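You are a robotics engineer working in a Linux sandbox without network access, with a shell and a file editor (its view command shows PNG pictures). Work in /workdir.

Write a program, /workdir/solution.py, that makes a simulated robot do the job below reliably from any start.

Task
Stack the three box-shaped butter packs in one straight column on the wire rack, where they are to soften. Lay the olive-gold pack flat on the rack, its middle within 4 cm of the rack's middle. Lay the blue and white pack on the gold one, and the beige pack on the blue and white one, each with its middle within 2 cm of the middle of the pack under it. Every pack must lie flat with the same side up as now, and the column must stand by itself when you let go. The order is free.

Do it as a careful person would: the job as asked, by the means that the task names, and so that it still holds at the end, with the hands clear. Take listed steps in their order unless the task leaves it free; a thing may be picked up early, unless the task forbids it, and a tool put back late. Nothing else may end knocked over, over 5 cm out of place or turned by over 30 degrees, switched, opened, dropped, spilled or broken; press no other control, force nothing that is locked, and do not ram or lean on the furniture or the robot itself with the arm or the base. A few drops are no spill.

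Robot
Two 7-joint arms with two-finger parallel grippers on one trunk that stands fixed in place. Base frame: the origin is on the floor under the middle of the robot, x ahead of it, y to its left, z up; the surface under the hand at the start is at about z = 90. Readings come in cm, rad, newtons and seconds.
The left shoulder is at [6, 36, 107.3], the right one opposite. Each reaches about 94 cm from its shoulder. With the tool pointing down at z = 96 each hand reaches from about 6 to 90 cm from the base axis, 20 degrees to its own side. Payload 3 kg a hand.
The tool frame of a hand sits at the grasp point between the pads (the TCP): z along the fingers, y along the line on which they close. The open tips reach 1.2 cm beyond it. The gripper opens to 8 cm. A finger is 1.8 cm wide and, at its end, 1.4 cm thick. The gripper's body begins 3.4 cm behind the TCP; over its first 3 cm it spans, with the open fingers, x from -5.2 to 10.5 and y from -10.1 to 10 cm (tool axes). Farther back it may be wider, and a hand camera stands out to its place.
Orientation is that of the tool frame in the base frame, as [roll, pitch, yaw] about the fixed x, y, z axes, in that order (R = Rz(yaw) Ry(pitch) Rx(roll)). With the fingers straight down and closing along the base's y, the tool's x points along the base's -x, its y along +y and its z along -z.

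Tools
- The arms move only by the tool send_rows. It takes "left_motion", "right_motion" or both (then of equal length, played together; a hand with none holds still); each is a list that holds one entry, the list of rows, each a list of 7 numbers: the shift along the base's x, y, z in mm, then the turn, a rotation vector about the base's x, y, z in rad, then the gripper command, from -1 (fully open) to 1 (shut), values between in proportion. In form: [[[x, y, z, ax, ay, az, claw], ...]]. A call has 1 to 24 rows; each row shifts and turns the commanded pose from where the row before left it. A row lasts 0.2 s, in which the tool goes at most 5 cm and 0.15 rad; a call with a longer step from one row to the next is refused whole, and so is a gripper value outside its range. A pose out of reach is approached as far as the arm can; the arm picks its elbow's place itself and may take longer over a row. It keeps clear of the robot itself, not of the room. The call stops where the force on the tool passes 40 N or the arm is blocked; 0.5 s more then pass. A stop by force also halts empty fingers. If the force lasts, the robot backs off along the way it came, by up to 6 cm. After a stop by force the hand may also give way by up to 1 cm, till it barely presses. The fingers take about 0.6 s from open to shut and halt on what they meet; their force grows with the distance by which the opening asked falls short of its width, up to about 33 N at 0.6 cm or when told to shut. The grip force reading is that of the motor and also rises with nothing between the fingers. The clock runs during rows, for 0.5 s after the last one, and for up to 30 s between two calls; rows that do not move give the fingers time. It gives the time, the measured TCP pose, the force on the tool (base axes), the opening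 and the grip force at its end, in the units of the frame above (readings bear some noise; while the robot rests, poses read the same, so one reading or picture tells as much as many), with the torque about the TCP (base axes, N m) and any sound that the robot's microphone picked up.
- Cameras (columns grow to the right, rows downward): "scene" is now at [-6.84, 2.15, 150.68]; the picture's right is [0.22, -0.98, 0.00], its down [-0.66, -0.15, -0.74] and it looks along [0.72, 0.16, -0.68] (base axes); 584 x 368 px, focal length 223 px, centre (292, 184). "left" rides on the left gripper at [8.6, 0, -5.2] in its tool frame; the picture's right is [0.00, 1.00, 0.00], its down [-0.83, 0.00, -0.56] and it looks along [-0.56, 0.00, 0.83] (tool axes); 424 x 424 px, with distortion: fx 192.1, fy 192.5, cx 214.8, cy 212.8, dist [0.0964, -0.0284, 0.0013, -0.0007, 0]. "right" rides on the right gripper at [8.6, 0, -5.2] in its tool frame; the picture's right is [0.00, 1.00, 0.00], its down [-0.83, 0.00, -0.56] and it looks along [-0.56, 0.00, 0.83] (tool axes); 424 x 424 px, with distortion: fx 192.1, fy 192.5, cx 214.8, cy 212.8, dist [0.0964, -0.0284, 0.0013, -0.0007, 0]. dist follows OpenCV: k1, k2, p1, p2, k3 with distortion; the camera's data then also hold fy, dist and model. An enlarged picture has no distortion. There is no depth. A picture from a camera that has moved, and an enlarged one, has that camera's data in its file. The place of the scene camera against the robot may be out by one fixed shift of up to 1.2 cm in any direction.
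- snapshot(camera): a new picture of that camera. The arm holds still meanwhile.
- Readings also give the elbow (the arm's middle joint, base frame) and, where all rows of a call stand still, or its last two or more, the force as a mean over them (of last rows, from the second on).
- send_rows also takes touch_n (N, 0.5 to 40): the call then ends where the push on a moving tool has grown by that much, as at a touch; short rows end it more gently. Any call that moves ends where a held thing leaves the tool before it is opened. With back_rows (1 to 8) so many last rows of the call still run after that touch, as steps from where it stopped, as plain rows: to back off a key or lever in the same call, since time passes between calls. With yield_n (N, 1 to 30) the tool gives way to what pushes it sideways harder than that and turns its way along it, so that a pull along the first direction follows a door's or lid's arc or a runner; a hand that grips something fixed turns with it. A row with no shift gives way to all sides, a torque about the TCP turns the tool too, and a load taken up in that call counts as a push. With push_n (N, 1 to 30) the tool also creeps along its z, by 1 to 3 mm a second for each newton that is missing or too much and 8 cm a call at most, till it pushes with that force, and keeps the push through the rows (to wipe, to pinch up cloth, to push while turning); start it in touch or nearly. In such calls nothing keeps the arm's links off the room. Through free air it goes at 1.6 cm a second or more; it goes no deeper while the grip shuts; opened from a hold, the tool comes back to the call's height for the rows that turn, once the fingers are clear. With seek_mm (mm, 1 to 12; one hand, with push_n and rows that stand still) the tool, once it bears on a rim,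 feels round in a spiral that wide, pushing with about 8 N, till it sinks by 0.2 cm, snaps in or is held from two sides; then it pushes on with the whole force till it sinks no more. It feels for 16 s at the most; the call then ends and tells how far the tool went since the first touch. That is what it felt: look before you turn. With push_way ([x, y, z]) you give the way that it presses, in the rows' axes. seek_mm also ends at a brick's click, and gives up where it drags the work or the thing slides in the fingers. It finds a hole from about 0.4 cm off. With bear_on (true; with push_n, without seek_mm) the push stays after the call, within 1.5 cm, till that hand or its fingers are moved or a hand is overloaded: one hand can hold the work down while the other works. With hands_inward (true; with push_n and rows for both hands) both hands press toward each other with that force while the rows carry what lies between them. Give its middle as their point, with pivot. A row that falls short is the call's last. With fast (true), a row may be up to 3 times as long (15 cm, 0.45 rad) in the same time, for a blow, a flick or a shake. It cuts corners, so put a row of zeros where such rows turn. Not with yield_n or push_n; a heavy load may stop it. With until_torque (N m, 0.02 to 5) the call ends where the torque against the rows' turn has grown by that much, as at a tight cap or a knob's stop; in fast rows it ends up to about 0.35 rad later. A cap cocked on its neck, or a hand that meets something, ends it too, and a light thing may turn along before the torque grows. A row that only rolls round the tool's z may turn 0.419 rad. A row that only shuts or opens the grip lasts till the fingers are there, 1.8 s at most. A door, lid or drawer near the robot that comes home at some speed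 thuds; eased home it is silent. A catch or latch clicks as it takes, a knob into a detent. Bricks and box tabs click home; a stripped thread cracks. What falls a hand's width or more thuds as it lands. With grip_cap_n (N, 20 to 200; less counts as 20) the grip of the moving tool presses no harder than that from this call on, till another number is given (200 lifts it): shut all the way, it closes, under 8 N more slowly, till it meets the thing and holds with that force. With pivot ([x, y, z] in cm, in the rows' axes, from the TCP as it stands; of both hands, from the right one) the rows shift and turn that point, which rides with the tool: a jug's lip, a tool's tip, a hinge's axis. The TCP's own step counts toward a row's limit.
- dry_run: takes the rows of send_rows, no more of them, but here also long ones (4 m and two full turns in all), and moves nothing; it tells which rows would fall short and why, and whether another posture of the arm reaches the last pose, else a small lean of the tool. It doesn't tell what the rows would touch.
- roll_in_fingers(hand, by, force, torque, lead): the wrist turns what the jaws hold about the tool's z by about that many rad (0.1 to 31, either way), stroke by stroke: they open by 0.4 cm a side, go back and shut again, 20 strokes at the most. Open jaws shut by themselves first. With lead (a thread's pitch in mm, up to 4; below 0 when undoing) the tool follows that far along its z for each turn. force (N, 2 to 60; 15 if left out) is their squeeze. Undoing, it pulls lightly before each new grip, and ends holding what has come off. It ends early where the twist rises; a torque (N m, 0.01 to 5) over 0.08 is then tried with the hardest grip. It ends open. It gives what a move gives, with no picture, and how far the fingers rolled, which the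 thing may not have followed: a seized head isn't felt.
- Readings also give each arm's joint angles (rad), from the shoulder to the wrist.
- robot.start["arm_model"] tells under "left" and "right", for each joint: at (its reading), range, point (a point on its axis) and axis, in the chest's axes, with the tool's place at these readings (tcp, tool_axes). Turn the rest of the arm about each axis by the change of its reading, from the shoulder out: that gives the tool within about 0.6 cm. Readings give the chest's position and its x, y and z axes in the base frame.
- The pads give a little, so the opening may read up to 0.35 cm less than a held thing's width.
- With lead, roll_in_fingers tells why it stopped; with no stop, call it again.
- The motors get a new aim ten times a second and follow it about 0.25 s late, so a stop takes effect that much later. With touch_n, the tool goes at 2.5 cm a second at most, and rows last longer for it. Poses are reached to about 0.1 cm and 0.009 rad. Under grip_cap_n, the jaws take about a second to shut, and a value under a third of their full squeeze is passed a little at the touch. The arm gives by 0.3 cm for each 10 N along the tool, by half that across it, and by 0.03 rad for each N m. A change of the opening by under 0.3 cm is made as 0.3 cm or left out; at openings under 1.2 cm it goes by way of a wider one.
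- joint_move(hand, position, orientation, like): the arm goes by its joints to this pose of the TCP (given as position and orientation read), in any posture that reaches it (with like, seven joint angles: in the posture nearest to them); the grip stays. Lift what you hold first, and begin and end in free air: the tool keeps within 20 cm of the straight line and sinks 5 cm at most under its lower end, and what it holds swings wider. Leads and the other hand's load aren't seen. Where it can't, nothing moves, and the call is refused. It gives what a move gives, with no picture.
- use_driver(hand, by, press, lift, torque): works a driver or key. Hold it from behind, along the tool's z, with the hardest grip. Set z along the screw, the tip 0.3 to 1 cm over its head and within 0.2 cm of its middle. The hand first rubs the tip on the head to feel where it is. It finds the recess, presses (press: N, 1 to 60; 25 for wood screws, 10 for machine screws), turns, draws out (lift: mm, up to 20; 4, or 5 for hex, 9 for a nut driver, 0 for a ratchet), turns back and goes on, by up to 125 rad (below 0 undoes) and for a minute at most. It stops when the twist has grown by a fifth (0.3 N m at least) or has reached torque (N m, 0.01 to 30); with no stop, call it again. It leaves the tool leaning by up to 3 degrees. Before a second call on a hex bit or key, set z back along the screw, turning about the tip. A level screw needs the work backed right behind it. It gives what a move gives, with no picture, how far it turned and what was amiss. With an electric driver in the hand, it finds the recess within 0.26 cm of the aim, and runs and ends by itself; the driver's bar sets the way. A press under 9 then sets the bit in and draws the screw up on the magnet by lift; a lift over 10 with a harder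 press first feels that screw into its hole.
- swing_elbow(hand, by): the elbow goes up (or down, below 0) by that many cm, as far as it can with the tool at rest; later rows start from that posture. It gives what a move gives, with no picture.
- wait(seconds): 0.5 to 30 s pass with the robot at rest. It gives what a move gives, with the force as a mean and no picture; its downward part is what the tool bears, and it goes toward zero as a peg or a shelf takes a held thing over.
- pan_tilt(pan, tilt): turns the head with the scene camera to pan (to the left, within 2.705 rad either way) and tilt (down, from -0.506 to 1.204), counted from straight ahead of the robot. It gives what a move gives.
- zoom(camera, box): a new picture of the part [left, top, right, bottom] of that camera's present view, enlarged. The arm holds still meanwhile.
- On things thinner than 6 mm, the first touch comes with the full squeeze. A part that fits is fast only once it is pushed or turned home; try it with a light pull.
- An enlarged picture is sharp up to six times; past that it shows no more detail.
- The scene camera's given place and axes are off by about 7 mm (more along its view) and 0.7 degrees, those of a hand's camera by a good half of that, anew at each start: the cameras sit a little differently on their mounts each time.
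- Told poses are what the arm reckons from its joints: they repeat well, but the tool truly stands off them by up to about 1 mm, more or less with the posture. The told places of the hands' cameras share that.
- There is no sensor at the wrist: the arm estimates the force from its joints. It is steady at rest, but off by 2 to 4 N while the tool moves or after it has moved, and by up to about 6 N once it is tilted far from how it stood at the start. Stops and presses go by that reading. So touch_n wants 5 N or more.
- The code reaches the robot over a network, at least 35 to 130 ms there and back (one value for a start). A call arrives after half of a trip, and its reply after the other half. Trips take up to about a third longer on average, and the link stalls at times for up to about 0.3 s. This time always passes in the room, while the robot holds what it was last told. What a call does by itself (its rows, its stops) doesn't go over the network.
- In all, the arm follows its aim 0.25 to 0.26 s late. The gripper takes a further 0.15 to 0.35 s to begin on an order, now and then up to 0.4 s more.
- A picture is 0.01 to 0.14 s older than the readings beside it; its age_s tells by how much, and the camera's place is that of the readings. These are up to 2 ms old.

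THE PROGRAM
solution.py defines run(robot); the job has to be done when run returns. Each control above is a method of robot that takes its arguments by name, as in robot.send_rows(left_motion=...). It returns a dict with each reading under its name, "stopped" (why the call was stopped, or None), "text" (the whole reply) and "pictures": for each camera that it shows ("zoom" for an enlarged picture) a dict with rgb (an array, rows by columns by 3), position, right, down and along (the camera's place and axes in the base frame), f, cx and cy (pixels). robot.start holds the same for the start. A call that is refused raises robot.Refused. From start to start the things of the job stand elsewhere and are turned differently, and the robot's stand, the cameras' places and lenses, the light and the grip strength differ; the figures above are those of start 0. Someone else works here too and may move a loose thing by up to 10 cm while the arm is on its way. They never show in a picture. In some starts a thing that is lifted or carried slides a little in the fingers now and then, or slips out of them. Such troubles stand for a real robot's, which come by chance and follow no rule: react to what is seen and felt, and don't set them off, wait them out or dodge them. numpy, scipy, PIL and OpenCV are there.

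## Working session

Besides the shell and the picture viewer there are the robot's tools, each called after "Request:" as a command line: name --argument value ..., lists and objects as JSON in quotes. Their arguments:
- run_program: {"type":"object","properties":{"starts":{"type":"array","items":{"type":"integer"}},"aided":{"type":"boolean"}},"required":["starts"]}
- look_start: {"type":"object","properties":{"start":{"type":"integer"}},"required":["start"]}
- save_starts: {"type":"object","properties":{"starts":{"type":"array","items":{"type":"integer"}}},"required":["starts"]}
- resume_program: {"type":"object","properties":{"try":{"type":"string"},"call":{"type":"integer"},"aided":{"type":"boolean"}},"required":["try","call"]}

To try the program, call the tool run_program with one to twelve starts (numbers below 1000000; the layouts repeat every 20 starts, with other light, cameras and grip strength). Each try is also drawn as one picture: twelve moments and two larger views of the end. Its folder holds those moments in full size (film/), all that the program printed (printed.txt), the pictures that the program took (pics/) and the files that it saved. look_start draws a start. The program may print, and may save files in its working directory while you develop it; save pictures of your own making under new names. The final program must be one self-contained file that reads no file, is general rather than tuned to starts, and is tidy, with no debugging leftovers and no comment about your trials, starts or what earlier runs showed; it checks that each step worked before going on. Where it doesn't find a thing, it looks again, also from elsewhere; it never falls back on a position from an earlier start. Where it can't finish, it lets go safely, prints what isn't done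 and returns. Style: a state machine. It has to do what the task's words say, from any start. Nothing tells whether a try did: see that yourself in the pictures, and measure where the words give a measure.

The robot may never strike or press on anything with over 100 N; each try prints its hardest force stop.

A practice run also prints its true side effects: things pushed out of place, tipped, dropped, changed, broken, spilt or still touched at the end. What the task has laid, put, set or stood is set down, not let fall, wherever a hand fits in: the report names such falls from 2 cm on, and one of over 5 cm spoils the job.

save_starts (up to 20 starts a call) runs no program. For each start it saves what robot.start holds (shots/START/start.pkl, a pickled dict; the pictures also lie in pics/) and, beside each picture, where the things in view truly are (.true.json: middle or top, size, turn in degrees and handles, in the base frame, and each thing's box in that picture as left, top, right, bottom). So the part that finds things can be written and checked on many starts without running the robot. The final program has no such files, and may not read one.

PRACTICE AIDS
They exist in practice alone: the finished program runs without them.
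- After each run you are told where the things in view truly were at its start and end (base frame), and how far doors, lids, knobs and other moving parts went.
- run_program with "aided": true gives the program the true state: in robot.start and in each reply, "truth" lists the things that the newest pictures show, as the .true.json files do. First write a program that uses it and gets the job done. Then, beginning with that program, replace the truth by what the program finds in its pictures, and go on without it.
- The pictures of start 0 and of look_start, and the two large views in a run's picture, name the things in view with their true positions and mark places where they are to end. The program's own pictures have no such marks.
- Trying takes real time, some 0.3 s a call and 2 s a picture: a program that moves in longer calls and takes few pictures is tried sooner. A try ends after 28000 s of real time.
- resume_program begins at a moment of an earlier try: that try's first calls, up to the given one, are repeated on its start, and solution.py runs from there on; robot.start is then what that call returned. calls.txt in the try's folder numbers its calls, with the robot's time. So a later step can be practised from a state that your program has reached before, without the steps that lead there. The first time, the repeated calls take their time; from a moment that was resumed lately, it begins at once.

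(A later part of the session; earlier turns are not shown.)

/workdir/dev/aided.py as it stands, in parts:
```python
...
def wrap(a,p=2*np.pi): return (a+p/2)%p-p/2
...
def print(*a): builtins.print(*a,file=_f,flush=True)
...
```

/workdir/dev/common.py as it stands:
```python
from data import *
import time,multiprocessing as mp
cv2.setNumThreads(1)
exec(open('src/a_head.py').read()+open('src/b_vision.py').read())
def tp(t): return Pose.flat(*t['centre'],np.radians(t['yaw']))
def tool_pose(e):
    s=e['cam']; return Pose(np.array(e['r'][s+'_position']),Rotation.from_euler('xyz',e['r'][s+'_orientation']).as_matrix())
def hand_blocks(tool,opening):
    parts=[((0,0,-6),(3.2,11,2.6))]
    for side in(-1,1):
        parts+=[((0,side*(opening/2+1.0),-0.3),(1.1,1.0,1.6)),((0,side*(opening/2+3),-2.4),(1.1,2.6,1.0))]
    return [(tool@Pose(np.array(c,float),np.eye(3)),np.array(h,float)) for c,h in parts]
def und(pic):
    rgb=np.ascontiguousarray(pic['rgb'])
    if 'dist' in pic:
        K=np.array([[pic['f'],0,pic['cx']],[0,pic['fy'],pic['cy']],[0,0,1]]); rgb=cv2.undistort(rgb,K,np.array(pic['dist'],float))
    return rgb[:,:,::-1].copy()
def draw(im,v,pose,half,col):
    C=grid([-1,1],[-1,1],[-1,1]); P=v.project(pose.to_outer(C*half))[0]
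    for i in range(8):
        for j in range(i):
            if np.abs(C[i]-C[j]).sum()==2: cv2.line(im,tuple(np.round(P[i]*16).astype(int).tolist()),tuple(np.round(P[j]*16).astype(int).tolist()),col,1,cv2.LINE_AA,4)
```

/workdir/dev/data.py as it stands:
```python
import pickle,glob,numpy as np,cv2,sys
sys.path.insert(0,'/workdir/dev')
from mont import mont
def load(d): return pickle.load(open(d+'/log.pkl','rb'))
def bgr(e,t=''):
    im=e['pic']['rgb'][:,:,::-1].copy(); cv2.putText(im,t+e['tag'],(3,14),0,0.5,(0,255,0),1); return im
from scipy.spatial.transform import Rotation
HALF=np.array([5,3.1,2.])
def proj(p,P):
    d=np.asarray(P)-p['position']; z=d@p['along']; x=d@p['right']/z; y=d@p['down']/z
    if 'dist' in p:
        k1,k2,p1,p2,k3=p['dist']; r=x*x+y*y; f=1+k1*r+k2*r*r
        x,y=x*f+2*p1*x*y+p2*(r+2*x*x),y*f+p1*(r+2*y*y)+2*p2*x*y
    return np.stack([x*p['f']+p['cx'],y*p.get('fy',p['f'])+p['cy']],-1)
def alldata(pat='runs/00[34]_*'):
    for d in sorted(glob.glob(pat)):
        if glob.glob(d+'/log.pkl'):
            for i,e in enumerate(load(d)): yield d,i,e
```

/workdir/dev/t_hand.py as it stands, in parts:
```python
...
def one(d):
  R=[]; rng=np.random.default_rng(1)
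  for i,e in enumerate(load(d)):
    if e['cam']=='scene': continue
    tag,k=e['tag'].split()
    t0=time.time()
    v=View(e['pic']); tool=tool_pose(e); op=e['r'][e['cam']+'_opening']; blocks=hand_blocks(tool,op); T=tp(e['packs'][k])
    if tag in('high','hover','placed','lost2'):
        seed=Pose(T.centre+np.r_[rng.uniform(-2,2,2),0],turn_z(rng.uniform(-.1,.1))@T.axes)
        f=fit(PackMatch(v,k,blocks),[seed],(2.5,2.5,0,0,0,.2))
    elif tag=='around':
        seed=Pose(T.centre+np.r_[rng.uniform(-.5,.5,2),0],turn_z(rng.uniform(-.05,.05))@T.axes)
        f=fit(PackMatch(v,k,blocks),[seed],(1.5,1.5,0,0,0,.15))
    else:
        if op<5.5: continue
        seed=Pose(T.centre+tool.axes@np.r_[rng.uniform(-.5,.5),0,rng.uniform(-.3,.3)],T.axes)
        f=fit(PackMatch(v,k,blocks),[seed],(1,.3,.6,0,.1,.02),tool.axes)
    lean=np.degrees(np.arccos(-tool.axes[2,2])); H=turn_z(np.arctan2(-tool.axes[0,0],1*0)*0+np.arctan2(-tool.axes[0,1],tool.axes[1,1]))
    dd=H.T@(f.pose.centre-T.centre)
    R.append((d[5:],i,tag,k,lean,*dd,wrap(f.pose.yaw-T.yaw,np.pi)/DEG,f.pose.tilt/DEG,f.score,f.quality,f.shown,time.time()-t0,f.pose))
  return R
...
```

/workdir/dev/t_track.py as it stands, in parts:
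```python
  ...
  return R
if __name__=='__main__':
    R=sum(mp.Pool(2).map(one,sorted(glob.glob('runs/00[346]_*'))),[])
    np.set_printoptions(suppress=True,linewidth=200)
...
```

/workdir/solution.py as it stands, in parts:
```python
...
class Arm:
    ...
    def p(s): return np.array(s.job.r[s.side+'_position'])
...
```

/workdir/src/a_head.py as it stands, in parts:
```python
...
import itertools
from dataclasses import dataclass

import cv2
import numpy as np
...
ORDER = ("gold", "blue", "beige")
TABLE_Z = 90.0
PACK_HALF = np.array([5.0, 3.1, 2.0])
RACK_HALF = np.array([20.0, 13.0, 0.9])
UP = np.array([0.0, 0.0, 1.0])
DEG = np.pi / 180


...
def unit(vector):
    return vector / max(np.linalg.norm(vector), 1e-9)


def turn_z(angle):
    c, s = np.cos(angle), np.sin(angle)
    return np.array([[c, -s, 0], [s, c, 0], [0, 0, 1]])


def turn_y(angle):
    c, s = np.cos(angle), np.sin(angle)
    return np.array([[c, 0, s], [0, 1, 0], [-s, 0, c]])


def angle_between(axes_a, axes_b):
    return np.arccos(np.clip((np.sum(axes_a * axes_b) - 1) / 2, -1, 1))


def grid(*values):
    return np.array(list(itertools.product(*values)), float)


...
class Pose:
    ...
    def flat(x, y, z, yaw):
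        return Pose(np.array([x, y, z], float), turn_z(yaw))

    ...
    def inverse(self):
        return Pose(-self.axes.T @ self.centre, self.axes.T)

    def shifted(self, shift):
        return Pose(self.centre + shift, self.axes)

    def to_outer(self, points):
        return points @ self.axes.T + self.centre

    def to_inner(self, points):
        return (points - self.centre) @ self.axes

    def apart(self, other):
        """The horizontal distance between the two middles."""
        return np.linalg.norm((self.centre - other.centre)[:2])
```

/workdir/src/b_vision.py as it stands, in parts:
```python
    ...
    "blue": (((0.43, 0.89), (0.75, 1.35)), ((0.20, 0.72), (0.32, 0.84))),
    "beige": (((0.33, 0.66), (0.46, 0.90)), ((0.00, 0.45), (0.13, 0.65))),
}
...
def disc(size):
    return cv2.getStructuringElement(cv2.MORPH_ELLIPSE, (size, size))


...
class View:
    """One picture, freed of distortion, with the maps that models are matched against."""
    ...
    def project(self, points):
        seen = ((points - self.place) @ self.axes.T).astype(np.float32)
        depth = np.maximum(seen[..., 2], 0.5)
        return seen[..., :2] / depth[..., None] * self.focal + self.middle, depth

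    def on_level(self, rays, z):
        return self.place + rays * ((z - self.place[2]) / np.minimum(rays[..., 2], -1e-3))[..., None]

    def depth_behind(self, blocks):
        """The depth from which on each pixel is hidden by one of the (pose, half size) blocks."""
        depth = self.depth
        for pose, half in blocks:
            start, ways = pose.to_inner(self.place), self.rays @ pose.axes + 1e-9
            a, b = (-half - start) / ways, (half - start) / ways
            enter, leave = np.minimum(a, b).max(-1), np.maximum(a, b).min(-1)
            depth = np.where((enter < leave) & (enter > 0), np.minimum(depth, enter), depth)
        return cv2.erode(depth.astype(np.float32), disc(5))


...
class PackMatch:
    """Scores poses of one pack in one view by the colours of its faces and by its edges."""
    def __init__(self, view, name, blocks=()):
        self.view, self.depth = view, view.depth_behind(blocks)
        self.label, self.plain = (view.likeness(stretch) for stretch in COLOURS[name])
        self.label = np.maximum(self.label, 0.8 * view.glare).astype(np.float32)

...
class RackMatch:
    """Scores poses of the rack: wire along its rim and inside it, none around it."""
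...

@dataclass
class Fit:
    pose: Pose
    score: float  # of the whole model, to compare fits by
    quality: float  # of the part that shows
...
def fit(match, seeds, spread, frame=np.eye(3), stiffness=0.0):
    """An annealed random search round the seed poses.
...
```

```bash
cd /workdir && sed -i 's/((0.00, 0.45), (0.13, 0.65))/((0.00, 0.45), (0.20, 0.72))/' src/b_vision.py && cat > dev/t_above.py <<'E'
from common import *
def one(d):
  R=[]; rng=np.random.default_rng(1); sh={'left':np.zeros(3),'right':np.zeros(3)}
  for i,e in enumerate(load(d)):
    if e['cam']=='scene': continue
    tag,k=e['tag'].split(); s=e['cam']; tool=tool_pose(e); op=e['r'][s+'_opening']; blocks=hand_blocks(tool,op); T=tp(e['packs'][k])
    H=turn_z(np.arctan2(-tool.axes[0,1],tool.axes[1,1])); lean=np.degrees(np.arccos(-tool.axes[2,2]))
    if tag not in('gripped','above','around','placed','hover'): continue
    v=View(e['pic'],tool.axes@sh[s]); m=PackMatch(v,k,blocks)
    if tag=='around':
        f=fit(m,[T],(1.5,1,1,0,0,.04),H,np.array([0,0,.01,0,0,1])); c=f.pose.centre+v.axes[2]*(T.centre[2]-f.pose.centre[2])/v.axes[2,2]
        R.append((d[5:],i,'around',lean,*(H.T@(c-T.centre))[:2],wrap(f.pose.yaw-T.yaw,np.pi)/DEG,f.quality,f.shown))
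    if tag in('placed','hover'):
        f=fit(m,[T],(2,2,0,0,0,.15)); R.append((d[5:],i,tag+('c' if sh[s].any() else 'u'),lean,*(H.T@(f.pose.centre-T.centre))[:2],wrap(f.pose.yaw-T.yaw,np.pi)/DEG,f.quality,f.shown))
    if tag=='gripped' and op>5.5:
        f=fit(m,[T],(1.5,.5,1,0,0,0),H)
        corr=v.axes[2]*(T.centre[2]-f.pose.centre[2])/v.axes[2,2]; corr-=tool.axes[:,1]*tool.to_inner(f.pose.centre+corr)[1]
        sh[s]=sh[s]+corr@tool.axes
        R.append((d[5:],i,'gripped',lean,*(H.T@(f.pose.centre+corr-T.centre))[:2],np.linalg.norm(sh[s]),f.quality,f.shown))
    if tag=='above' and op>5.5:
        f=fit(m,[T],(1,0,.5,0,.08,0),H,np.array([.01,0,.03,0,2,0]))
        R.append((d[5:],i,'held',lean,*(H.T@(f.pose.centre-T.centre))[[0,2]],f.pose.tilt/DEG,f.quality,f.shown))
        if k!='gold':
            u=ORDER[ORDER.index(k)-1]; U=tp(e['packs'][u])
            if U.apart(T)<3:
                seed=U.shifted(np.r_[rng.uniform(-1,1,2),0])
                g=fit(PackMatch(v,u,blocks+[(f.pose,PACK_HALF)]),[seed],(1.5,1.5,0,0,0,.04),H,np.array([.003,.003,0,0,0,3]))
                R.append((d[5:],i,'rel'+('0' if lean<5 else 'L'),lean,*(H.T@(g.pose.centre-f.pose.centre-U.centre+T.centre))[:2],wrap(g.pose.yaw-U.yaw,np.pi)/DEG,g.quality,g.shown))
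  return R
if __name__=='__main__':
    R=sum(mp.Pool(2).map(one,sorted(glob.glob('runs/00[346]_*'))),[])
    np.set_printoptions(suppress=True,linewidth=200)
    for k in sorted({r[2] for r in R}):
        A=np.array([r[4:] for r in R if r[2]==k]); print(k,len(A),*np.percentile(A,[0,10,50,90,100],axis=0).round(2).T)
    for r in R:
        if np.hypot(*r[4:6])>.9 or abs(r[6])>5 or r[7]<.62: print(*r[:3],np.round(r[3:],2))
E
time OMP_NUM_THREADS=1 python3 dev/t_above.py
```

```text
around 86 [-0.72 -0.43  0.1   0.47  1.17] [-0.56 -0.24 -0.01  0.23  0.57] [-2.4  -1.    0.03  0.84  1.92] [0.69 0.73 0.8  0.89 0.9 ] [0.33 0.74 0.79 1.   1.  ]
gripped 83 [-0.71 -0.47  0.1   0.46  0.88] [-0.12 -0.04 -0.    0.05  0.11] [0.03 0.27 0.62 1.12 1.82] [0.67 0.72 0.78 0.87 0.89] [0.67 0.69 0.74 0.94 0.95]
held 72 [-0.75 -0.44  0.09  0.67  0.89] [-0.25 -0.16 -0.01  0.19  0.3 ] [0.02 0.23 0.71 1.77 3.69] [0.56 0.68 0.77 0.85 0.89] [0.66 0.69 0.73 0.93 1.  ]
hoverc 48 [-0.96 -0.5   0.03  0.47  1.36] [-2.05 -0.09  0.02  0.13  1.27] [-1.9  -0.52  0.22  1.07  1.62] [0.81 0.82 0.9  0.92 0.93] [1. 1. 1. 1. 1.]
hoveru 46 [-0.71 -0.51  0.02  0.44  0.51] [-0.57 -0.26 -0.04  0.3   0.63] [-4.53 -2.18 -0.22  0.85  1.68] [0.66 0.73 0.8  0.83 0.9 ] [1. 1. 1. 1. 1.]
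placedc 72 [-0.83 -0.54  0.02  0.52  0.89] [-0.2  -0.11  0.02  0.13  0.5 ] [-1.89 -0.47  0.21  0.94  1.45] [0.77 0.79 0.83 0.91 0.91] [1. 1. 1. 1. 1.]
rel0 25 [-0.29 -0.17 -0.1   0.    0.03] [-0.15 -0.11  0.    0.09  0.21] [-0.87 -0.45 -0.04  0.35  0.48] [0.77 0.79 0.81 0.89 0.89] [0.5  0.5  0.54 0.55 0.55]
relL 18 [-0.37 -0.28 -0.2  -0.07 -0.06] [-0.24 -0.18 -0.04  0.03  0.15] [-0.87 -0.74 -0.2   0.6   0.86] [0.67 0.72 0.76 0.81 0.88] [0.57 0.57 0.57 0.63 0.64]
004_start1 3 around [ 0.35  1.16 -0.12 -0.05  0.78  0.47]
004_start2 46 hoverc [19.88 -0.96 -2.05  0.69  0.85  1.  ]
004_start5 16 hoverc [10.31  1.36  0.3   0.31  0.91  1.  ]
004_start8 3 around [ 0.25  1.17  0.11 -0.74  0.8   0.38]
004_start9 9 held [ 0.3  -0.26  0.17  0.86  0.56  0.71]
006_start11 3 around [ 0.15  0.9   0.2  -1.05  0.77  0.68]
006_start11 10 hoverc [0.36 0.92 1.27 1.18 0.93 1.  ]
real	0m48.154s
user	1m27.635s
sys	0m1.688s
```

```bash
cd /workdir && python3 - <<'E'
s=open('src/a_head.py').read()
s=s.replace("from dataclasses import dataclass\n","from dataclasses import dataclass\nfrom enum import Enum, auto\n")
s=s.replace("DEG = np.pi / 180\n","LEVEL = np.array([1.0, 1.0, 0.0])\nDEG = np.pi / 180\n")
s=s.replace('''def angle_between(axes_a, axes_b):
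    return np.arccos(np.clip((np.sum(axes_a * axes_b) - 1) / 2, -1, 1))


''','')
s=s.replace('''        return np.linalg.norm((self.centre - other.centre)[:2])
''','''        return np.linalg.norm((self.centre - other.centre)[:2])

    def askew(self, other):
        """The angle between the two lengthwise lines, seen from above."""
        return abs(wrap(self.yaw - other.yaw, np.pi))


class Terrain:
    """The table top with some (pose, half size) blocks on it, as a field of heights."""

    def __init__(self, blocks):
        self.blocks = blocks

    def height(self, points, margin=0.0):
        z = np.full(points.shape[:-1], TABLE_Z)
        for pose, half in self.blocks:
            inside = (np.abs((points - pose.centre) * LEVEL @ pose.axes) <= half + margin).all(-1)
            z[inside] = np.maximum(z[inside], pose.centre[2] + np.abs(pose.axes[2]) @ half)
        return z

    def clearance(self, points, margin):
        return (points[..., 2] - self.height(points, margin)).min(-1)
''')
s=s.replace('''

@dataclass
class Pose:''','''

SOLE = grid(np.linspace(-1, 1, 5), np.linspace(-1, 1, 3), [-1]) * PACK_HALF


@dataclass
class Pose:''')
open('src/a_head.py','w').write(s)
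E
cat > src/c_arm.py <<'E'


# ---------------------------------------------------------------------------------- arms

OPEN, SHUT = -1.0, 1.0
HOVER = 7.5  # how far a hand stands back from a pack to look at it
CARRY_GAP = 1.8  # what a carried pack keeps between itself and all below it
FREE_GAP = 4.0  # the same for an empty hand


class Setback(Exception):
    """A step did not work as it should."""


@dataclass
class Stance:
    """A pose of the tool with a level closing line. The hand's camera faces the heading."""
    point: np.ndarray
    heading: float
    lean: float

    @property
    def pose(self):
        return Pose(self.point, turn_z(self.heading) @ turn_y(-self.lean) * (-1, 1, -1))

    def shifted(self, shift):
        return Stance(self.point + shift, self.heading, self.lean)

    def backed(self, distance):
        return self.shifted(-distance * self.pose.axes[:, 2])

    def turn_to(self, other):
        return np.hypot(other.heading - self.heading, other.lean - self.lean)

    def line_to(self, other, step):
        """The stances after this one on the straight way to the other, one for each row."""
        way = other.point - self.point
        count = int(np.ceil(max(np.linalg.norm(way) / step, self.turn_to(other) / 0.11, 1)))
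        return [Stance(self.point + share * way, self.heading + share * (other.heading - self.heading),
                       self.lean + share * (other.lean - self.lean))
                for share in np.arange(1, count + 1) / count]


def underside(opening):
    """Points of the hand that can meet something from above: fingers, palm and camera."""
    half = opening / 2
    return np.vstack([grid([-0.9, 0.9], [-half - 1.4, -half, half, half + 1.4], [1.2]),
                      grid([-1.0, 1.0], [-half - 2.6, half + 2.6], [-1.2]),
                      grid([-5.2, 0, 5.2], np.linspace(-10, 10, 7), [-3.4]),
                      grid([8.0, 10.5], [-3, 0, 3], [-3.4])])


OPEN_HAND, SHUT_HAND = underside(8.0), underside(0.0)


class Arm:
    """One arm: its reach, its motions and its camera."""

    def __init__(self, robot, side):
        self.robot, self.side = robot, side
        self.readings = robot.start
        self.claw = OPEN
        self.camera_shift = np.zeros(3)
        model = robot.start["arm_model"][side]
        joints, along = np.array(model["point"]), np.array(model["tool_axes"][2])
        self.shoulder = joints[0] + robot.start["chest position"]
        self.span = np.linalg.norm(joints[3] - joints[1]) + np.linalg.norm(joints[5] - joints[3])
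        hand = model["tcp"] - joints[5]
        self.wrist_back = hand @ along
        self.wrist_aside = np.linalg.norm(hand - self.wrist_back * along)
        self.home = Stance(np.array([48.0, np.sign(self.shoulder[1]) * 37, TABLE_Z + 26]), 0.0, 0.0)

    @property
    def pose(self):
        turn = Rotation.from_euler("xyz", self.readings[f"{self.side}_orientation"])
        return Pose(np.array(self.readings[f"{self.side}_position"]), turn.as_matrix())

    @property
    def stance(self):
        pose = self.pose
        return Stance(pose.centre, np.arctan2(-pose.axes[0, 1], pose.axes[1, 1]), np.arcsin(-pose.axes[2, 0]))

    @property
    def opening(self):
        return self.readings[f"{self.side}_opening"]

    @property
    def holds_pack(self):
        return self.claw == SHUT and abs(self.opening - 2 * PACK_HALF[1]) < 0.45

    def bearing(self, point):
        return np.arctan2(point[1] - self.shoulder[1], point[0] - self.shoulder[0])

    def slack(self, stance):
        """How much farther the arm could stretch from this stance; below zero it is out of reach."""
        if abs(stance.heading - self.bearing(stance.point)) > 110 * DEG:
            return -np.inf
        along = stance.pose.axes[:, 2]
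        wrist = stance.point - self.wrist_back * along - self.shoulder
        aside = np.linalg.norm(np.cross(wrist, along)) - self.wrist_aside
        return self.span - np.hypot(wrist @ along, aside)

    def within_reach(self, stance):
        while -np.inf < self.slack(stance) < 0:
            stance = stance.shifted(0.3 * unit((self.shoulder - stance.point) * LEVEL))
        return stance

    def _send(self, rows, **options):
        self.readings = self.robot.send_rows(**{f"{self.side}_motion": [rows]}, **options)
        return self.readings["stopped"]

    def grip(self, claw):
        self.claw = claw
        self._send([[0.0] * 6 + [claw]])

    def follow(self, stances, step, **options):
        """Goes through the stances at `step` cm a row at most. Gives why it was stopped, or None."""
        way = [self.stance]
        for stance in stances:
            way += way[-1].line_to(stance, step)
        poses = [self.pose] + [stance.pose for stance in way[1:]]
        rows = [[*(10 * (b.centre - a.centre)), *Rotation.from_matrix(b.axes @ a.axes.T).as_rotvec(), self.claw]
                for a, b in zip(poses, poses[1:])]
        for first in range(0, len(rows), 24):
            stopped = self._send(rows[first:first + 24], **options)
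            if stopped:
                return stopped
        return None

    def move(self, stances, step=3.0):
        """Follows the stances, and raises a Setback unless it gets to the last."""
        stopped = self.follow(stances, step)
        if stopped:
            raise Setback(stopped)
        if np.linalg.norm(self.stance.point - stances[-1].point) > 1 or self.stance.turn_to(stances[-1]) > 0.1:
            raise Setback(f"the {self.side} arm fell short")

    def feel(self, stance, step, force):
        """Goes gently to the stance. Tells whether it touched something on the way."""
        return bool(self.follow([stance], step, touch_n=force))

    def travel(self, goal, terrain, load=None):
        """Goes to the goal, or over it, as high as the terrain demands of the hand and its load."""
        body, gap, step = OPEN_HAND, FREE_GAP, 4.5
        if load is not None:
            body, gap, step = np.vstack([OPEN_HAND, load.to_outer(SOLE)]), CARRY_GAP, 2.5
        line = [self.stance] + self.stance.line_to(goal, 0.7 * step)
        heights = np.array([stance.point[2] for stance in line])
        room = terrain.clearance(np.array([stance.pose.to_outer(body) for stance in line]), 3.0)
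        index = np.arange(len(line))
        ramps = heights + np.maximum(gap - room, 0) - 0.7 * step * np.abs(index - index[:, None])
        self.move([self.within_reach(stance.shifted(rise * UP))
                   for stance, rise in zip(line, ramps.max(1) - heights)], step)

    def park(self, terrain):
        if np.linalg.norm(self.pose.centre - self.home.point) > 1:
            self.travel(self.home, terrain)

    def look(self):
        """Gives the hand camera's view, with the parts that the hand itself hides marked."""
        reply = self.robot.snapshot(camera=self.side)
        self.readings = {**self.readings, **reply}
        view = View(reply["pictures"][self.side], self.pose.axes @ self.camera_shift)
        parts = [((0, 0, -6), (3.2, 11, 2.6))]
        for sign in (-1, 1):
            parts += [((0, sign * (self.opening / 2 + 1), -0.3), (1.1, 1.0, 1.6)),
                      ((0, sign * (self.opening / 2 + 3), -2.4), (1.1, 2.6, 1.0))]
        view.hide([(self.pose @ Pose.flat(*centre, 0), np.array(half)) for centre, half in parts])
        return view
E
python3 - <<'E'
s=open('/workdir/src/b_vision.py').read()
s=s.replace('''    def depth_behind(self, blocks):
''','''    def hide(self, blocks):
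        self.depth = self.depth_behind(blocks)

    def depth_behind(self, blocks):
''')
s=s.replace('''        return cv2.erode(depth.astype(np.float32), disc(5))
''','''        return depth.astype(np.float32)
''')
s=s.replace("self.view, self.depth = view, view.depth_behind(blocks)","self.view, self.depth = view, cv2.erode(view.depth_behind(blocks), disc(5))")
open('/workdir/src/b_vision.py','w').write(s)
E
cat > dev/reach.py <<'E'
import pickle,sys
exec(''.join(open(f'src/{f}.py').read() for f in('a_head','b_vision','c_arm')))
class R: start=pickle.load(open('shots/0/start.pkl','rb'))
a=Arm(R,'right'); print(a.shoulder,a.span,a.wrist_back,a.wrist_aside)
for z,l in((92.3,0),(92.65,10),(93,20),(95.2,20),(95.2,30),(95.3,35),(95.3,40),(95.3,45)):
    r=60
    while a.slack(Stance(a.shoulder*LEVEL+[r,0,z],0,l*DEG))>0: r+=.1
    print(z,l,round(r,1),Stance(np.array([0,0,z]),0,l*DEG).pose.to_outer(SHUT_HAND)[:,2].min().round(1))
E
python3 dev/reach.py
```

```text
[  6.02 -36.02 107.3 ] 71.94412237255924 20.694474999999997 8.792327099369762
92.3 0 80.6 91.1
92.65 10 84.1 91.3
93 20 87.3 91.6
95.2 20 87.2 93.8
95.2 30 89.9 92.9
95.3 35 91.1 92.1
95.3 40 92.0 91.2
95.3 45 92.8 90.3
```

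```bash
cd /workdir && sed -i 's/^CARRY_GAP = 1.8/CARRY_GAP = 3.3/' src/c_arm.py && cat > src/d_scene.py <<'E'


# --------------------------------------------------------------------------------- scene

GOOD_FIT, FAIR_FIT = 0.72, 0.6
WORK_AREA = grid([32, 100], [-33, 42], [TABLE_Z])
SIDE_AREAS = (WORK_AREA + (0, -35, 0), WORK_AREA + (0, 35, 0))
HEAD_ERROR = 4.5  # by how much the head camera may misplace a thing on the table


class Head:
    """The head camera, and the shift that brings it into line with the arms."""

    def __init__(self, robot):
        self.robot = robot
        self.shift = np.zeros(3)
        robot.pan_tilt(pan=0.08, tilt=0.68)
        self.whole = View(robot.snapshot(camera="scene")["pictures"]["scene"])

    def look(self, area):
        pixels = np.clip(self.whole.project(area)[0], 0, self.whole.depth.shape[::-1])
        box = [int(value) for value in (*pixels.min(0), *pixels.max(0))]
        return View(self.robot.zoom(camera="scene", box=box)["pictures"]["zoom"], self.shift)


class Scene:
    """Where the rack and the packs were last seen, and which of them are not found now."""

    def __init__(self):
        self.rack = None
        self.packs = {}
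        self.first_seen = {}
        self.missing = {"rack", *ORDER}

    def blocks(self, without=None, below=np.inf):
        return [(pose, PACK_HALF) for name, pose in self.packs.items()
                if name != without and name not in self.missing and pose.centre[2] < below]

    def terrain(self, without=None, below=np.inf):
        return Terrain(self.blocks(without, below) + ([(self.rack, RACK_HALF)] if self.rack else []))

    def shift(self, by):
        self.rack = self.rack and self.rack.shifted(by)
        for poses in (self.packs, self.first_seen):
            poses.update({name: pose.shifted(by) for name, pose in poses.items()})

    def update(self, view, names):
        """Looks for the named things in the view: the rack first, then the packs from the top down."""
        if "rack" in names:
            self._note("rack", self._find_rack(view))
        for name in sorted(set(names) & set(ORDER), key=self._search_order):
            self._note(name, self._find_pack(view, name))

    def _search_order(self, name):
        return -self.packs[name].centre[2] if name in self.packs else ORDER.index(name)

    def _note(self, name, pose):
        if pose is None:
            self.missing.add(name)
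            return
        self.missing.discard(name)
        if name == "rack":
            self.rack = pose
        else:
            self.packs[name] = pose
            self.first_seen.setdefault(name, pose)

    def _find_rack(self, view):
        match, z, spread = RackMatch(view, self.blocks()), TABLE_Z + RACK_HALF[2], (3, 3, 2, 0, 0, 0.2)
        fits = [fit(match, [self.rack], spread)] if self.rack else []
        if not fits or fits[0].quality < GOOD_FIT + 0.1:
            fits += search(match, z, spread=spread)
        best = max(fits, key=lambda found: found.score)
        return view.at_height(best.pose, z) if best.score > GOOD_FIT else None

    def _find_pack(self, view, name):
        match, last = PackMatch(view, name, self.blocks(name)), self.packs.get(name)

        def merit(found):
            moved = found.pose.apart(last) if last else 0
            return found.quality - 0.003 * moved - max(0, 0.35 - found.shown)

        fits = [self._settle(match, name, fit(match, [last], (3, 3, 0, 0, 0, 0.15)))] if last else []
        if not fits or merit(fits[0]) < GOOD_FIT:
            levels = {TABLE_Z + PACK_HALF[2]} | ({round(last.centre[2])} if last else set())
            found = [found for z in levels for found in search(match, z)]
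            found += [fit(match, [pose.shifted(side * 2 * half[2] * UP)], (3, 3, 0, 0, 0, 0.4))
                      for pose, half in self.blocks(name) for side in (-1, 1)
                      if pose.centre[2] + side * 2 * half[2] > TABLE_Z + 1]
            fits += [self._settle(match, name, one) for one in sorted(found, key=merit)[-2:]]
        best = max(fits, key=merit)
        return best.pose if merit(best) > FAIR_FIT else None

    def _settle(self, match, name, found):
        """Refits a pack so that it lies on what is under it: flat, or tilted over an edge."""
        pose = found.pose
        support = self.terrain(name, below=pose.centre[2] + 2).height(pose.to_outer(SOLE), 1.0)
        levels = np.unique(support.round(1)) + PACK_HALF[2]
        flat = Pose.flat(*pose.centre, pose.yaw)
        best = max((found if abs(z - pose.centre[2]) < 0.1 and pose.tilt < 0.01
                    else fit(match, [match.view.at_height(flat, z)], (1.5, 1.5, 0, 0, 0, 0.15)) for z in levels),
                   key=lambda one: one.quality)
        if len(levels) > 1:
            seeds = [pose, match.view.at_height(flat, levels.mean())]
            tilted = fit(match, seeds, (1.5, 1.5, 1, 0.35, 0.35, 0.2))
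            if tilted.pose.tilt > 7 * DEG and tilted.quality > best.quality + 0.03:
                return tilted
        return found if found.quality > best.quality + 0.1 else best

    @staticmethod
    def under(name):
        """The name of the pack that belongs under this one, or None."""
        return (None, *ORDER)[ORDER.index(name)]

    def goal(self, name):
        if self.under(name):
            return self.packs[self.under(name)].shifted(2 * PACK_HALF[2] * UP)
        return Pose.flat(*self.rack.centre + (RACK_HALF[2] + PACK_HALF[2]) * UP, self.packs[name].yaw)

    def lying_on(self, name):
        pack = self.packs[name]
        area = Terrain([(pack, PACK_HALF)])
        return [other for other, pose in self.packs.items() if other not in self.missing
                and pose.centre[2] > pack.centre[2] + 1.5 and area.height(pose.to_outer(SOLE)).max() > TABLE_Z]

    def in_place(self, name):
        if self.missing & {name, "rack"}:
            return False
        pack, goal = self.packs[name], self.goal(name)
        limit = (1.2 if self.under(name) else 2.6) + (0.4 if self.lying_on(name) else 0)
        return (pack.apart(goal) < limit and abs(pack.centre[2] - goal.centre[2]) < 1
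                and pack.tilt < 7 * DEG and pack.askew(goal) < 15 * DEG)

    def to_do(self):
        """The lowest pack that is out of place, and all that belong above it."""
        return list(itertools.dropwhile(self.in_place, ORDER))

    def spare_places(self, name):
        """Free, level places between those where the rack and the packs have stood."""
        terrain = self.terrain(name)
        corners = [pose.centre for pose in (self.rack, *self.first_seen.values())]
        spots = {tuple((a + share * (b - a))[:2].round()) for a, b in itertools.combinations(corners, 2)
                 for share in np.linspace(0, 1, 7)}
        for spot, yaw in itertools.product(sorted(spots), np.arange(0, 180, 30) * DEG):
            around = terrain.height(Pose.flat(*spot, 0, yaw).to_outer(SOLE * 1.5))
            place = Pose.flat(*spot, around[0] + PACK_HALF[2], yaw)
            if np.ptp(around) < 0.1 and around[0] < TABLE_Z + 3 and (name == ORDER[0] or place.apart(self.rack) > 16):
                yield place
E
cat > src/e_plan.py <<'E'


# ------------------------------------------------------------------------------ planning

RELAY_COST = 1.5  # of setting a pack down on the way, so that it can be taken anew


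@dataclass
class Hold:
    """One way for a hand to be at a pack."""
    arm: Arm
    pack: Pose
    stance: Stance
    cost: float


@dataclass
class Plan:
    """Taking a pack and releasing it elsewhere; with `slides`, pressing on it and sliding it there."""
    name: str
    take: Hold
    release: Hold
    onto: str = None
    slides: bool = False

    @property
    def cost(self):
        here, take, release = self.take.arm.stance, self.take.stance, self.release.stance
        way = np.linalg.norm(here.point - take.point) + np.linalg.norm(take.point - release.point)
        return self.take.cost + self.release.cost + 0.01 * way + 0.3 * take.turn_to(release) + 0.1 * here.turn_to(take)


def cheapest(options):
    return min(options, key=lambda option: option.cost, default=None)


class Planner:
    """Chooses the arm, the hand's heading and lean, and the place for the next pack."""

    def __init__(self, scene, arms):
        self.scene, self.arms = scene, arms
        self.failures = []

    def plan(self, to_do):
        name, scene = to_do[0], self.scene
        in_way = scene.lying_on(name) + [other for other in to_do[1:] if other not in scene.missing
                                         and scene.packs[other].apart(scene.goal(name)) < 14]
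        if in_way:
            name = max(in_way, key=lambda other: scene.packs[other].centre[2])
            return self.aside(name, self.grasps(scene.packs[name], scene.terrain(name))) or self.slide(name)
        return self.to_column(name) or self.slide(name)

    def _hold(self, arm, pack, stance, terrain, hand):
        """The hold with its cost, or None if the arm can't reach it or the hand has no room."""
        slack = min(arm.slack(stance), arm.slack(stance.backed(HOVER)))
        if slack < 0.1:
            return None
        body = np.array([stance.backed(by).pose.to_outer(hand) for by in (0, HOVER / 2, HOVER)])
        if terrain.clearance(body, 0.5).min() < 0.3:
            return None
        tight = terrain.clearance(body, 2.0).min() < 0.3
        failed = sum(hold.arm is arm and hold.stance.turn_to(stance) < 0.1 and hold.pack.apart(pack) < 1.5
                     for hold in self.failures)
        return Hold(arm, pack, stance, stance.lean + max(0, 2 - slack) + tight + failed)

    def grasps(self, pack, terrain):
        """All ways to have the open fingers round the pack's width."""
        found = []
        for arm, turn, lean in itertools.product(self.arms, (0, np.pi), np.array([0, 10, 20]) * DEG):
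            stance = Stance(pack.centre + (0.3 + 2 * lean) * UP, wrap(pack.yaw + turn), lean)
            higher = stance.shifted((1.4 - 0.3 - 2 * lean) * UP)
            found.append(self._hold(arm, pack, stance, terrain, OPEN_HAND)
                         or self._hold(arm, pack, higher, terrain, OPEN_HAND))
        return [hold for hold in found if hold]

    @staticmethod
    def transfer(name, takes, releases, onto=None):
        return cheapest(Plan(name, take, release, onto) for take in takes for release in releases
                        if take.arm is release.arm and abs(take.stance.lean - release.stance.lean) < 5.1 * DEG)

    def aside(self, name, takes):
        terrain = self.scene.terrain(name)
        releases = [hold for place in self.scene.spare_places(name) for hold in self.grasps(place, terrain)]
        return self.transfer(name, takes, releases)

    def to_column(self, name):
        """Straight to the column, or to a place from which an arm can take it on."""
        scene, terrain = self.scene, self.scene.terrain(name)
        takes = self.grasps(scene.packs[name], terrain)
        goal = scene.goal(name) if scene.under(name) else self.column_foot()
        releases = self.grasps(goal, terrain)
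        best = self.transfer(name, takes, releases, scene.under(name))
        cost = best.cost if best else np.inf
        for place in scene.spare_places(name) if cost > RELAY_COST + 1 else ():
            between = self.grasps(place, terrain)
            legs = self.transfer(name, takes, between), self.transfer(name, between, releases)
            if all(legs) and legs[0].cost + legs[1].cost + RELAY_COST < cost:
                best, cost = legs[0], legs[0].cost + legs[1].cost + RELAY_COST
        return best

    def column_foot(self):
        """The lowest pack's goal, turned so that the packs are brought there most easily."""
        scene, bare = self.scene, Terrain([])
        takes = {name: self.grasps(pose, bare) for name, pose in scene.packs.items()}

        def effort(foot):
            total = 0.0
            for name in takes:
                releases = self.grasps(foot.shifted(ORDER.index(name) * 2 * PACK_HALF[2] * UP), bare)
                direct = self.transfer(name, takes[name], releases)
                by_relay = cheapest(releases).cost + RELAY_COST + 2 if releases else 20
                total += min(direct.cost, by_relay) if direct else by_relay
            return total

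        middle = scene.goal(ORDER[0]).centre
        return min((Pose.flat(*middle, yaw) for yaw in np.arange(0, 180, 10) * DEG), key=effort)

    def slide(self, name):
        """Sliding a pack that is too far off or hemmed in to where it can be gripped."""
        pack, terrain = self.scene.packs[name], self.scene.terrain(name)
        known = [self.scene.rack, *self.scene.first_seen.values()]
        plans = []
        for direction, length in itertools.product(np.arange(0, 360, 30) * DEG, (4, 8)):
            shift = turn_z(direction)[:, 0] * length
            end = pack.shifted(shift)
            swept = np.array([pack.shifted(share * shift).to_outer(SOLE) for share in (0.4, 0.7, 1)])
            grasp = cheapest(self.grasps(end, terrain))
            astray = min(map(end.apart, known)) > max(min(map(pack.apart, known)), 8)
            if not grasp or astray or terrain.height(swept).max() > pack.centre[2] - 1:
                continue
            for arm, turn, lean in itertools.product(self.arms, np.arange(-90, 91, 45), (0, 15, 25, 32, 38)):
                stance = Stance(pack.centre + (PACK_HALF[2] + 1.2) * UP + 1.5 * unit(shift),
                                arm.bearing(pack.centre) + turn * DEG, lean * DEG)
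                take = self._hold(arm, pack, stance, terrain, SHUT_HAND)
                release = take and self._hold(arm, end, stance.shifted(shift), terrain, SHUT_HAND)
                if release:
                    release.cost += 2 * grasp.cost
                    plans.append(Plan(name, take, release, slides=True))
        return cheapest(plans)
E
cat > src/f_job.py <<'E'


# ------------------------------------------------------------------------- state machine

class State(Enum):
    SURVEY = auto()
    SEARCH = auto()
    PLAN = auto()
    APPROACH = auto()
    SLIDE = auto()
    GRASP = auto()
    CARRY = auto()
    ALIGN = auto()
    SET_DOWN = auto()
    RECOVER = auto()
    FINISH = auto()
    END = auto()


MAX_STEPS, MAX_SETBACKS = 200, 15


def in_fingers(tool, pack):
    """The pack's pose in the tool's frame, with the pads lying flat on its sides."""
    held = tool.inverse() @ pack
    return Pose(held.centre * (1, 0, 1), Stance(UP, 0, level_lean(held)).pose.axes.T)


def level_lean(held):
    """The hand's lean at which a held pack is level."""
    return np.arctan2(-held.axes[0, 2], -held.axes[2, 2])


class Job:
    """Each state is a method of the same name, which gives the next state."""

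    def __init__(self, robot):
        self.robot = robot
        self.arms = [Arm(robot, side) for side in ("left", "right")]
        self.head = Head(robot)
        self.scene = Scene()
        self.planner = Planner(self.scene, self.arms)
        self.task = None
        self.held = None  # the gripped pack's pose in the tool's frame
        self.laid = None  # the name and the pose of the pack that was just set down
        self.head_places = {}  # where the head camera, unshifted, saw the packs
        self.head_aligned = False

    def run(self):
        state, setbacks = State.SURVEY, 0
        for step in itertools.count():
            if state is State.END:
                return
            if step > MAX_STEPS or setbacks > MAX_SETBACKS:
                state = State.FINISH
            try:
                state = getattr(self, state.name.lower())()
            except (Setback, self.robot.Refused) as reason:
                print(f"{state.name.lower()}: {reason}")
                setbacks += 1
                state = State.RECOVER

    @property
    def arm(self):
        return self.task.take.arm

    def survey(self):
        for arm in self.arms:
            arm.park(self.scene.terrain())
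        self.scene.update(self.head.look(WORK_AREA), ("rack", *ORDER))
        self.head_places = {name: pose.centre - self.head.shift for name, pose in self.scene.packs.items()
                            if name not in self.scene.missing}
        if self.laid:
            self._align_head(*self.laid)
            self.laid, self.head_aligned = None, True
        return State.SEARCH if self.scene.missing else State.PLAN

    def _align_head(self, name, pose):
        """Takes the gap between a pack's true pose and the head's sight of it as the head's error."""
        shift = (pose.centre - self.head_places.get(name, np.full(3, 1e3))) * LEVEL
        if np.linalg.norm(shift) > HEAD_ERROR:
            shift = self.head.shift * self.head_aligned
        self.scene.shift(shift - self.head.shift)
        self.head.shift = shift

    def search(self):
        for view in self._other_views():
            self.scene.update(view, set(self.scene.missing))
            if not self.scene.missing:
                break
        return State.PLAN

    def _other_views(self):
        for arm in self.arms:
            for x, y in ((52, 18), (52, -2), (66, 12)):
                point = np.array([x, np.sign(arm.shoulder[1]) * y, TABLE_Z + 26])
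                arm.travel(Stance(point, arm.bearing(point), 15 * DEG), self.scene.terrain())
                yield arm.look()
            arm.park(self.scene.terrain())
        for area in SIDE_AREAS:
            yield self.head.look(area)

    def plan(self):
        to_do = self.scene.to_do()
        if not to_do or self.scene.missing & {"rack", to_do[0]}:
            return State.FINISH
        self.task = self.planner.plan(to_do)
        return State.APPROACH if self.task else State.FINISH

    def approach(self):
        """Hovers over the pack, and goes on only if it lies where the plan expects it."""
        scene, name, take = self.scene, self.task.name, self.task.take
        for arm in self.arms:
            if arm is not take.arm:
                arm.park(scene.terrain())
        self.arm.travel(take.stance.backed(HOVER), scene.terrain())
        scene.update(self.arm.look(), [name])
        if name in scene.missing:
            raise Setback(f"the {name} pack is no longer there")
        pack = scene.packs[name]
        if not self.head_aligned:
            self._align_head(name, pack)
            scene.packs[name] = pack
        if np.linalg.norm(pack.centre - take.pack.centre) > 0.6 or pack.askew(take.pack) > 4 * DEG:
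            return State.PLAN
        take.stance = take.stance.shifted(pack.centre - take.pack.centre)
        take.stance.heading += wrap(pack.yaw - take.pack.yaw, np.pi)
        return State.SLIDE if self.task.slides else State.GRASP

    def slide(self):
        arm, name, stance = self.arm, self.task.name, self.task.take.stance
        print(f"Sliding the {name} pack to where it can be gripped.")
        arm.grip(SHUT)
        if not arm.feel(stance.shifted(-UP), 0.4, 5) or arm.pose.centre[2] > stance.point[2] + 1.5:
            raise Setback(f"the top of the {name} pack was not felt")
        shift = self.task.release.pack.centre - self.task.take.pack.centre
        arm.follow([arm.stance.shifted(shift)], 0.6, push_n=6, push_way=[0, 0, -1])
        self.scene.packs[name] = self.task.release.pack
        arm.move([arm.stance.backed(HOVER)])
        arm.grip(OPEN)
        return State.SURVEY

    def grasp(self):
        arm, name = self.arm, self.task.name
        pack = self.scene.packs[name]
        if arm.feel(self.task.take.stance, 0.5, 8):
            raise Setback(f"the fingers met something on their way round the {name} pack")
        view = arm.look()
        found = fit(PackMatch(view, name), [pack], (1.5, 1, 1, 0, 0, 0.04), turn_z(arm.stance.heading),
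                    np.array([0, 0, 0.01, 0, 0, 1]))
        depth_error = view.axes[2] * (pack.centre[2] - found.pose.centre[2]) / view.axes[2, 2]
        seen = found.pose.shifted(depth_error)
        if found.quality < FAIR_FIT or seen.apart(pack) > 1.0:
            raise Setback(f"the {name} pack is not squarely between the fingers")
        arm.grip(SHUT)
        if not arm.holds_pack:
            raise Setback(f"the fingers did not close on the {name} pack")
        if pack.tilt < 7 * DEG:
            arm.camera_shift = arm.camera_shift + depth_error @ arm.pose.axes
        self.held = in_fingers(arm.pose, seen)
        return State.CARRY

    def _release_stance(self):
        """Where the hand has to be for the pack, as it sits in the fingers, to lie at its goal."""
        release = self.task.release
        heading = release.stance.heading + wrap(release.pack.yaw - release.stance.heading, np.pi)
        stance = Stance(release.pack.centre, heading, level_lean(self.held))
        return stance.shifted(-stance.pose.axes @ self.held.centre)

    def _check_hold(self):
        if not self.arm.holds_pack:
            raise Setback(f"the {self.task.name} pack slipped out of the fingers")

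    def carry(self):
        self.arm.travel(self._release_stance().shifted(CARRY_GAP * UP), self.scene.terrain(self.task.name), self.held)
        self._check_hold()
        return State.ALIGN

    def align(self):
        """Measures the pack in the fingers and the pack under it in one picture."""
        arm, task = self.arm, self.task
        view, frame = arm.look(), turn_z(arm.stance.heading)
        self._check_hold()
        found = fit(PackMatch(view, task.name), [arm.pose @ self.held], (1.2, 0.4, 0.8, 0, 0.1, 0), frame,
                    np.array([0.005, 0.01, 0.02, 0, 1.5, 0]))
        if found.quality > FAIR_FIT:
            held = in_fingers(arm.pose, found.pose)
            turned = abs(level_lean(held) - level_lean(self.held)) > 4 * DEG
            self.held = held if turned else Pose(held.centre, self.held.axes)
        if task.onto:
            lower = fit(PackMatch(view, task.onto, [(found.pose, PACK_HALF)]), [self.scene.packs[task.onto]],
                        (2.5, 2.5, 0, 0, 0, 0.08), frame, np.array([0.002, 0.002, 0, 0, 0, 2]))
            if lower.quality < FAIR_FIT or lower.shown < 0.25:
                raise Setback(f"the {task.onto} pack is no longer under the hand")
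            sight_error = (arm.pose @ self.held).centre - found.pose.centre
            self.scene.packs[task.onto] = lower.pose.shifted(sight_error * LEVEL)
            task.release.pack = self.scene.goal(task.name)
        off = (self._release_stance().point - arm.pose.centre) * LEVEL
        return State.CARRY if np.linalg.norm(off) > 1.2 else State.SET_DOWN

    def set_down(self):
        arm, name, release = self.arm, self.task.name, self._release_stance()
        arm.move([release.shifted(1.5 * UP)], 1.5)
        for _ in range(2):
            touched = arm.feel(release.shifted(-1.3 * UP), 0.3, 6)
            self._check_hold()
            if touched and arm.pose.centre[2] < release.point[2] + 0.9:
                break
        else:
            raise Setback(f"the {name} pack did not meet its support at the right height")
        laid = Pose.flat(*(arm.pose @ self.held).centre[:2], self.task.release.pack.centre[2], arm.stance.heading)
        self.scene.packs[name], self.laid = laid, (name, laid)
        print(f"The {name} pack is set down at x = {laid.centre[0]:.1f}, y = {laid.centre[1]:.1f}.")
        self._let_go(arm)
        return State.SURVEY

    def _let_go(self, arm):
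        self.held = None
        arm.grip(OPEN)
        arm.follow([arm.within_reach(arm.stance.backed(HOVER))], 2.5)

    def recover(self):
        """Frees the hand: a pack that it still holds is put aside, else it opens and backs off."""
        if self.task is None:
            return State.SURVEY
        arm, name = self.arm, self.task.name
        self.planner.failures.append(self.task.release if self.held else self.task.take)
        if self.held:
            pack = arm.pose @ self.held
            if arm.holds_pack:
                here = Hold(arm, pack, Stance(arm.pose.centre, arm.stance.heading, level_lean(self.held)), 0)
                aside = self.planner.aside(name, [here])
                self.task = aside or self.task
                return State.CARRY if aside else State.FINISH
            support = self.scene.terrain(name).height(pack.centre[None])[0]
            self.scene.packs[name] = Pose.flat(*pack.centre[:2], support + PACK_HALF[2], pack.yaw)
        self._let_go(arm)
        self.task = None
        return State.SURVEY

    def finish(self):
        """Leaves the hands empty and clear, and tells how far the job has come."""
        to_do = self.scene.to_do()
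        try:
            for arm in self.arms:
                if arm.holds_pack:
                    arm.feel(arm.stance.shifted((TABLE_Z + 1.5 - arm.pose.centre[2]) * UP), 0.4, 6)
                if arm.claw == SHUT:
                    self._let_go(arm)
                arm.park(self.scene.terrain())
        except (Setback, self.robot.Refused) as reason:
            print(f"The hands could not be drawn clear: {reason}")
        if self.scene.missing:
            print(f"Not found: {', '.join(sorted(self.scene.missing))}.")
        print(f"Not done, still to be stacked: {', '.join(to_do)}." if to_do else "The column stands on the rack.")
        return State.END


def run(robot):
    Job(robot).run()
E
python3 - <<'E'
s=open('/workdir/src/b_vision.py').read()
s=s.replace('''    def hide(self''','''    def at_height(self, pose, z):
        """The pose, moved along its line of sight until its middle is at the height z."""
        return Pose(self.on_level(pose.centre - self.place, z), pose.axes)

    def hide(self''')
open('/workdir/src/b_vision.py','w').write(s)
E
cat > dev/hook.py <<'E'


# ---- development logging (not part of the final program)
import time, traceback, pickle, builtins
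_f = open('log.txt', 'w')
def _log(*a): builtins.print(*a, file=_f, flush=True)
def print(*a): _log('PRINT', *a); builtins.print(*a)
def _p(p): return 'None' if p is None else f'({p.centre[0]:.1f},{p.centre[1]:.1f},{p.centre[2]:.1f} y{p.yaw/DEG:.0f} t{p.tilt/DEG:.0f})'
def _s(s): return f'[{s.point[0]:.1f},{s.point[1]:.1f},{s.point[2]:.1f} h{s.heading/DEG:.0f} l{s.lean/DEG:.0f}]'
PICS = []
CTX = {'state': 'init'}
_view_init = View.__init__
def _vi(self, picture, shift=0.0):
    _view_init(self, picture, shift); PICS.append(dict(tag=CTX['state'], pic=picture, shift=shift, scene=pickle.dumps({k: (p.centre, p.axes) for k, p in {**CTX['job'].scene.packs, 'rack': CTX['job'].scene.rack}.items() if p}) if 'job' in CTX else None, truth=CTX.get('truth'), r={a.side: {k: v for k, v in a.readings.items() if k.startswith(a.side)} for a in CTX['job'].arms} if 'job' in CTX else None)); _log('   pic', len(PICS) - 1)
View.__init__ = _vi
_fit = fit
def fit(match, seeds, spread, *a, **k):
    f = _fit(match, seeds, spread, *a, **k)
    _log(f'     fit {getattr(match, "name", "rack")} n{len(seeds)} {_p(f.pose)} s{f.score:.2f} q{f.quality:.2f} v{f.shown:.2f}'); return f
_pm = PackMatch.__init__
def _pmi(self, view, name, blocks=()): _pm(self, view, name, blocks); self.name = name
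PackMatch.__init__ = _pmi
def _wrap(n):
    m = getattr(Job, n)
    def w(self):
        CTX['state'], CTX['job'] = n, self; t = time.process_time()
        _log(f"{max(a.readings['clock'] for a in self.arms):6.1f} {n.upper()}")
        r = m(self)
        if n in ('survey', 'search', 'approach'): _log('   ', {k: _p(p) for k, p in self.scene.packs.items()}, 'rack', _p(self.scene.rack), 'shift', self.head.shift.round(1), 'missing', self.scene.missing)
        if n == 'plan' and self.task: T = self.task; _log('   ', T.name, T.take.arm.side, _s(T.take.stance), '->', _s(T.release.stance), 'onto', T.onto, 'slides', T.slides, f'cost {T.cost:.2f}')
        if n in ('grasp', 'align'): _log('    held', self.held.centre.round(2), round(level_lean(self.held) / DEG, 1), 'cam', self.arm.camera_shift.round(2), 'goal', _p(self.task.release.pack))
        if time.process_time() - t > 3: _log(f'    cpu {time.process_time() - t:.1f}')
        return r
    setattr(Job, n, w)
for _n in State:
    if _n is not State.END: _wrap(_n.name.lower())
_send = Arm._send
def _snd(self, rows, **o):
    r = _send(self, rows, **o); R = self.readings
    if r or o: _log('    send', _s(self.stance), o, str(r)[:110], 'F', R[self.side + '_ft_force'], 'op', self.opening)
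    if 'truth' in R: _log('      truth', [(t['centre'], t['yaw'], t['tilt']) for t in R['truth'] if t['name'] in ('butter pack', 'cooling rack') and 'centre' in t]); CTX['truth'] = R['truth']
    return r
Arm._send = _snd
_run = run
def run(robot):
    try: _run(robot)
    except Exception: print(traceback.format_exc())
    finally: pickle.dump(PICS, open('log.pkl', 'wb'))
E
cat > dev/build.sh <<'E'
#!/bin/sh
# usage: dev/build.sh [extra files appended after the program]
cd /workdir && cat src/a_head.py src/b_vision.py src/c_arm.py src/d_scene.py src/e_plan.py src/f_job.py "$@" > solution.py && python3 -c "import ast;ast.parse(open('solution.py').read())" && wc -l solution.py
E
chmod +x dev/build.sh; dev/build.sh dev/hook.py
```

```text
1132 solution.py
```

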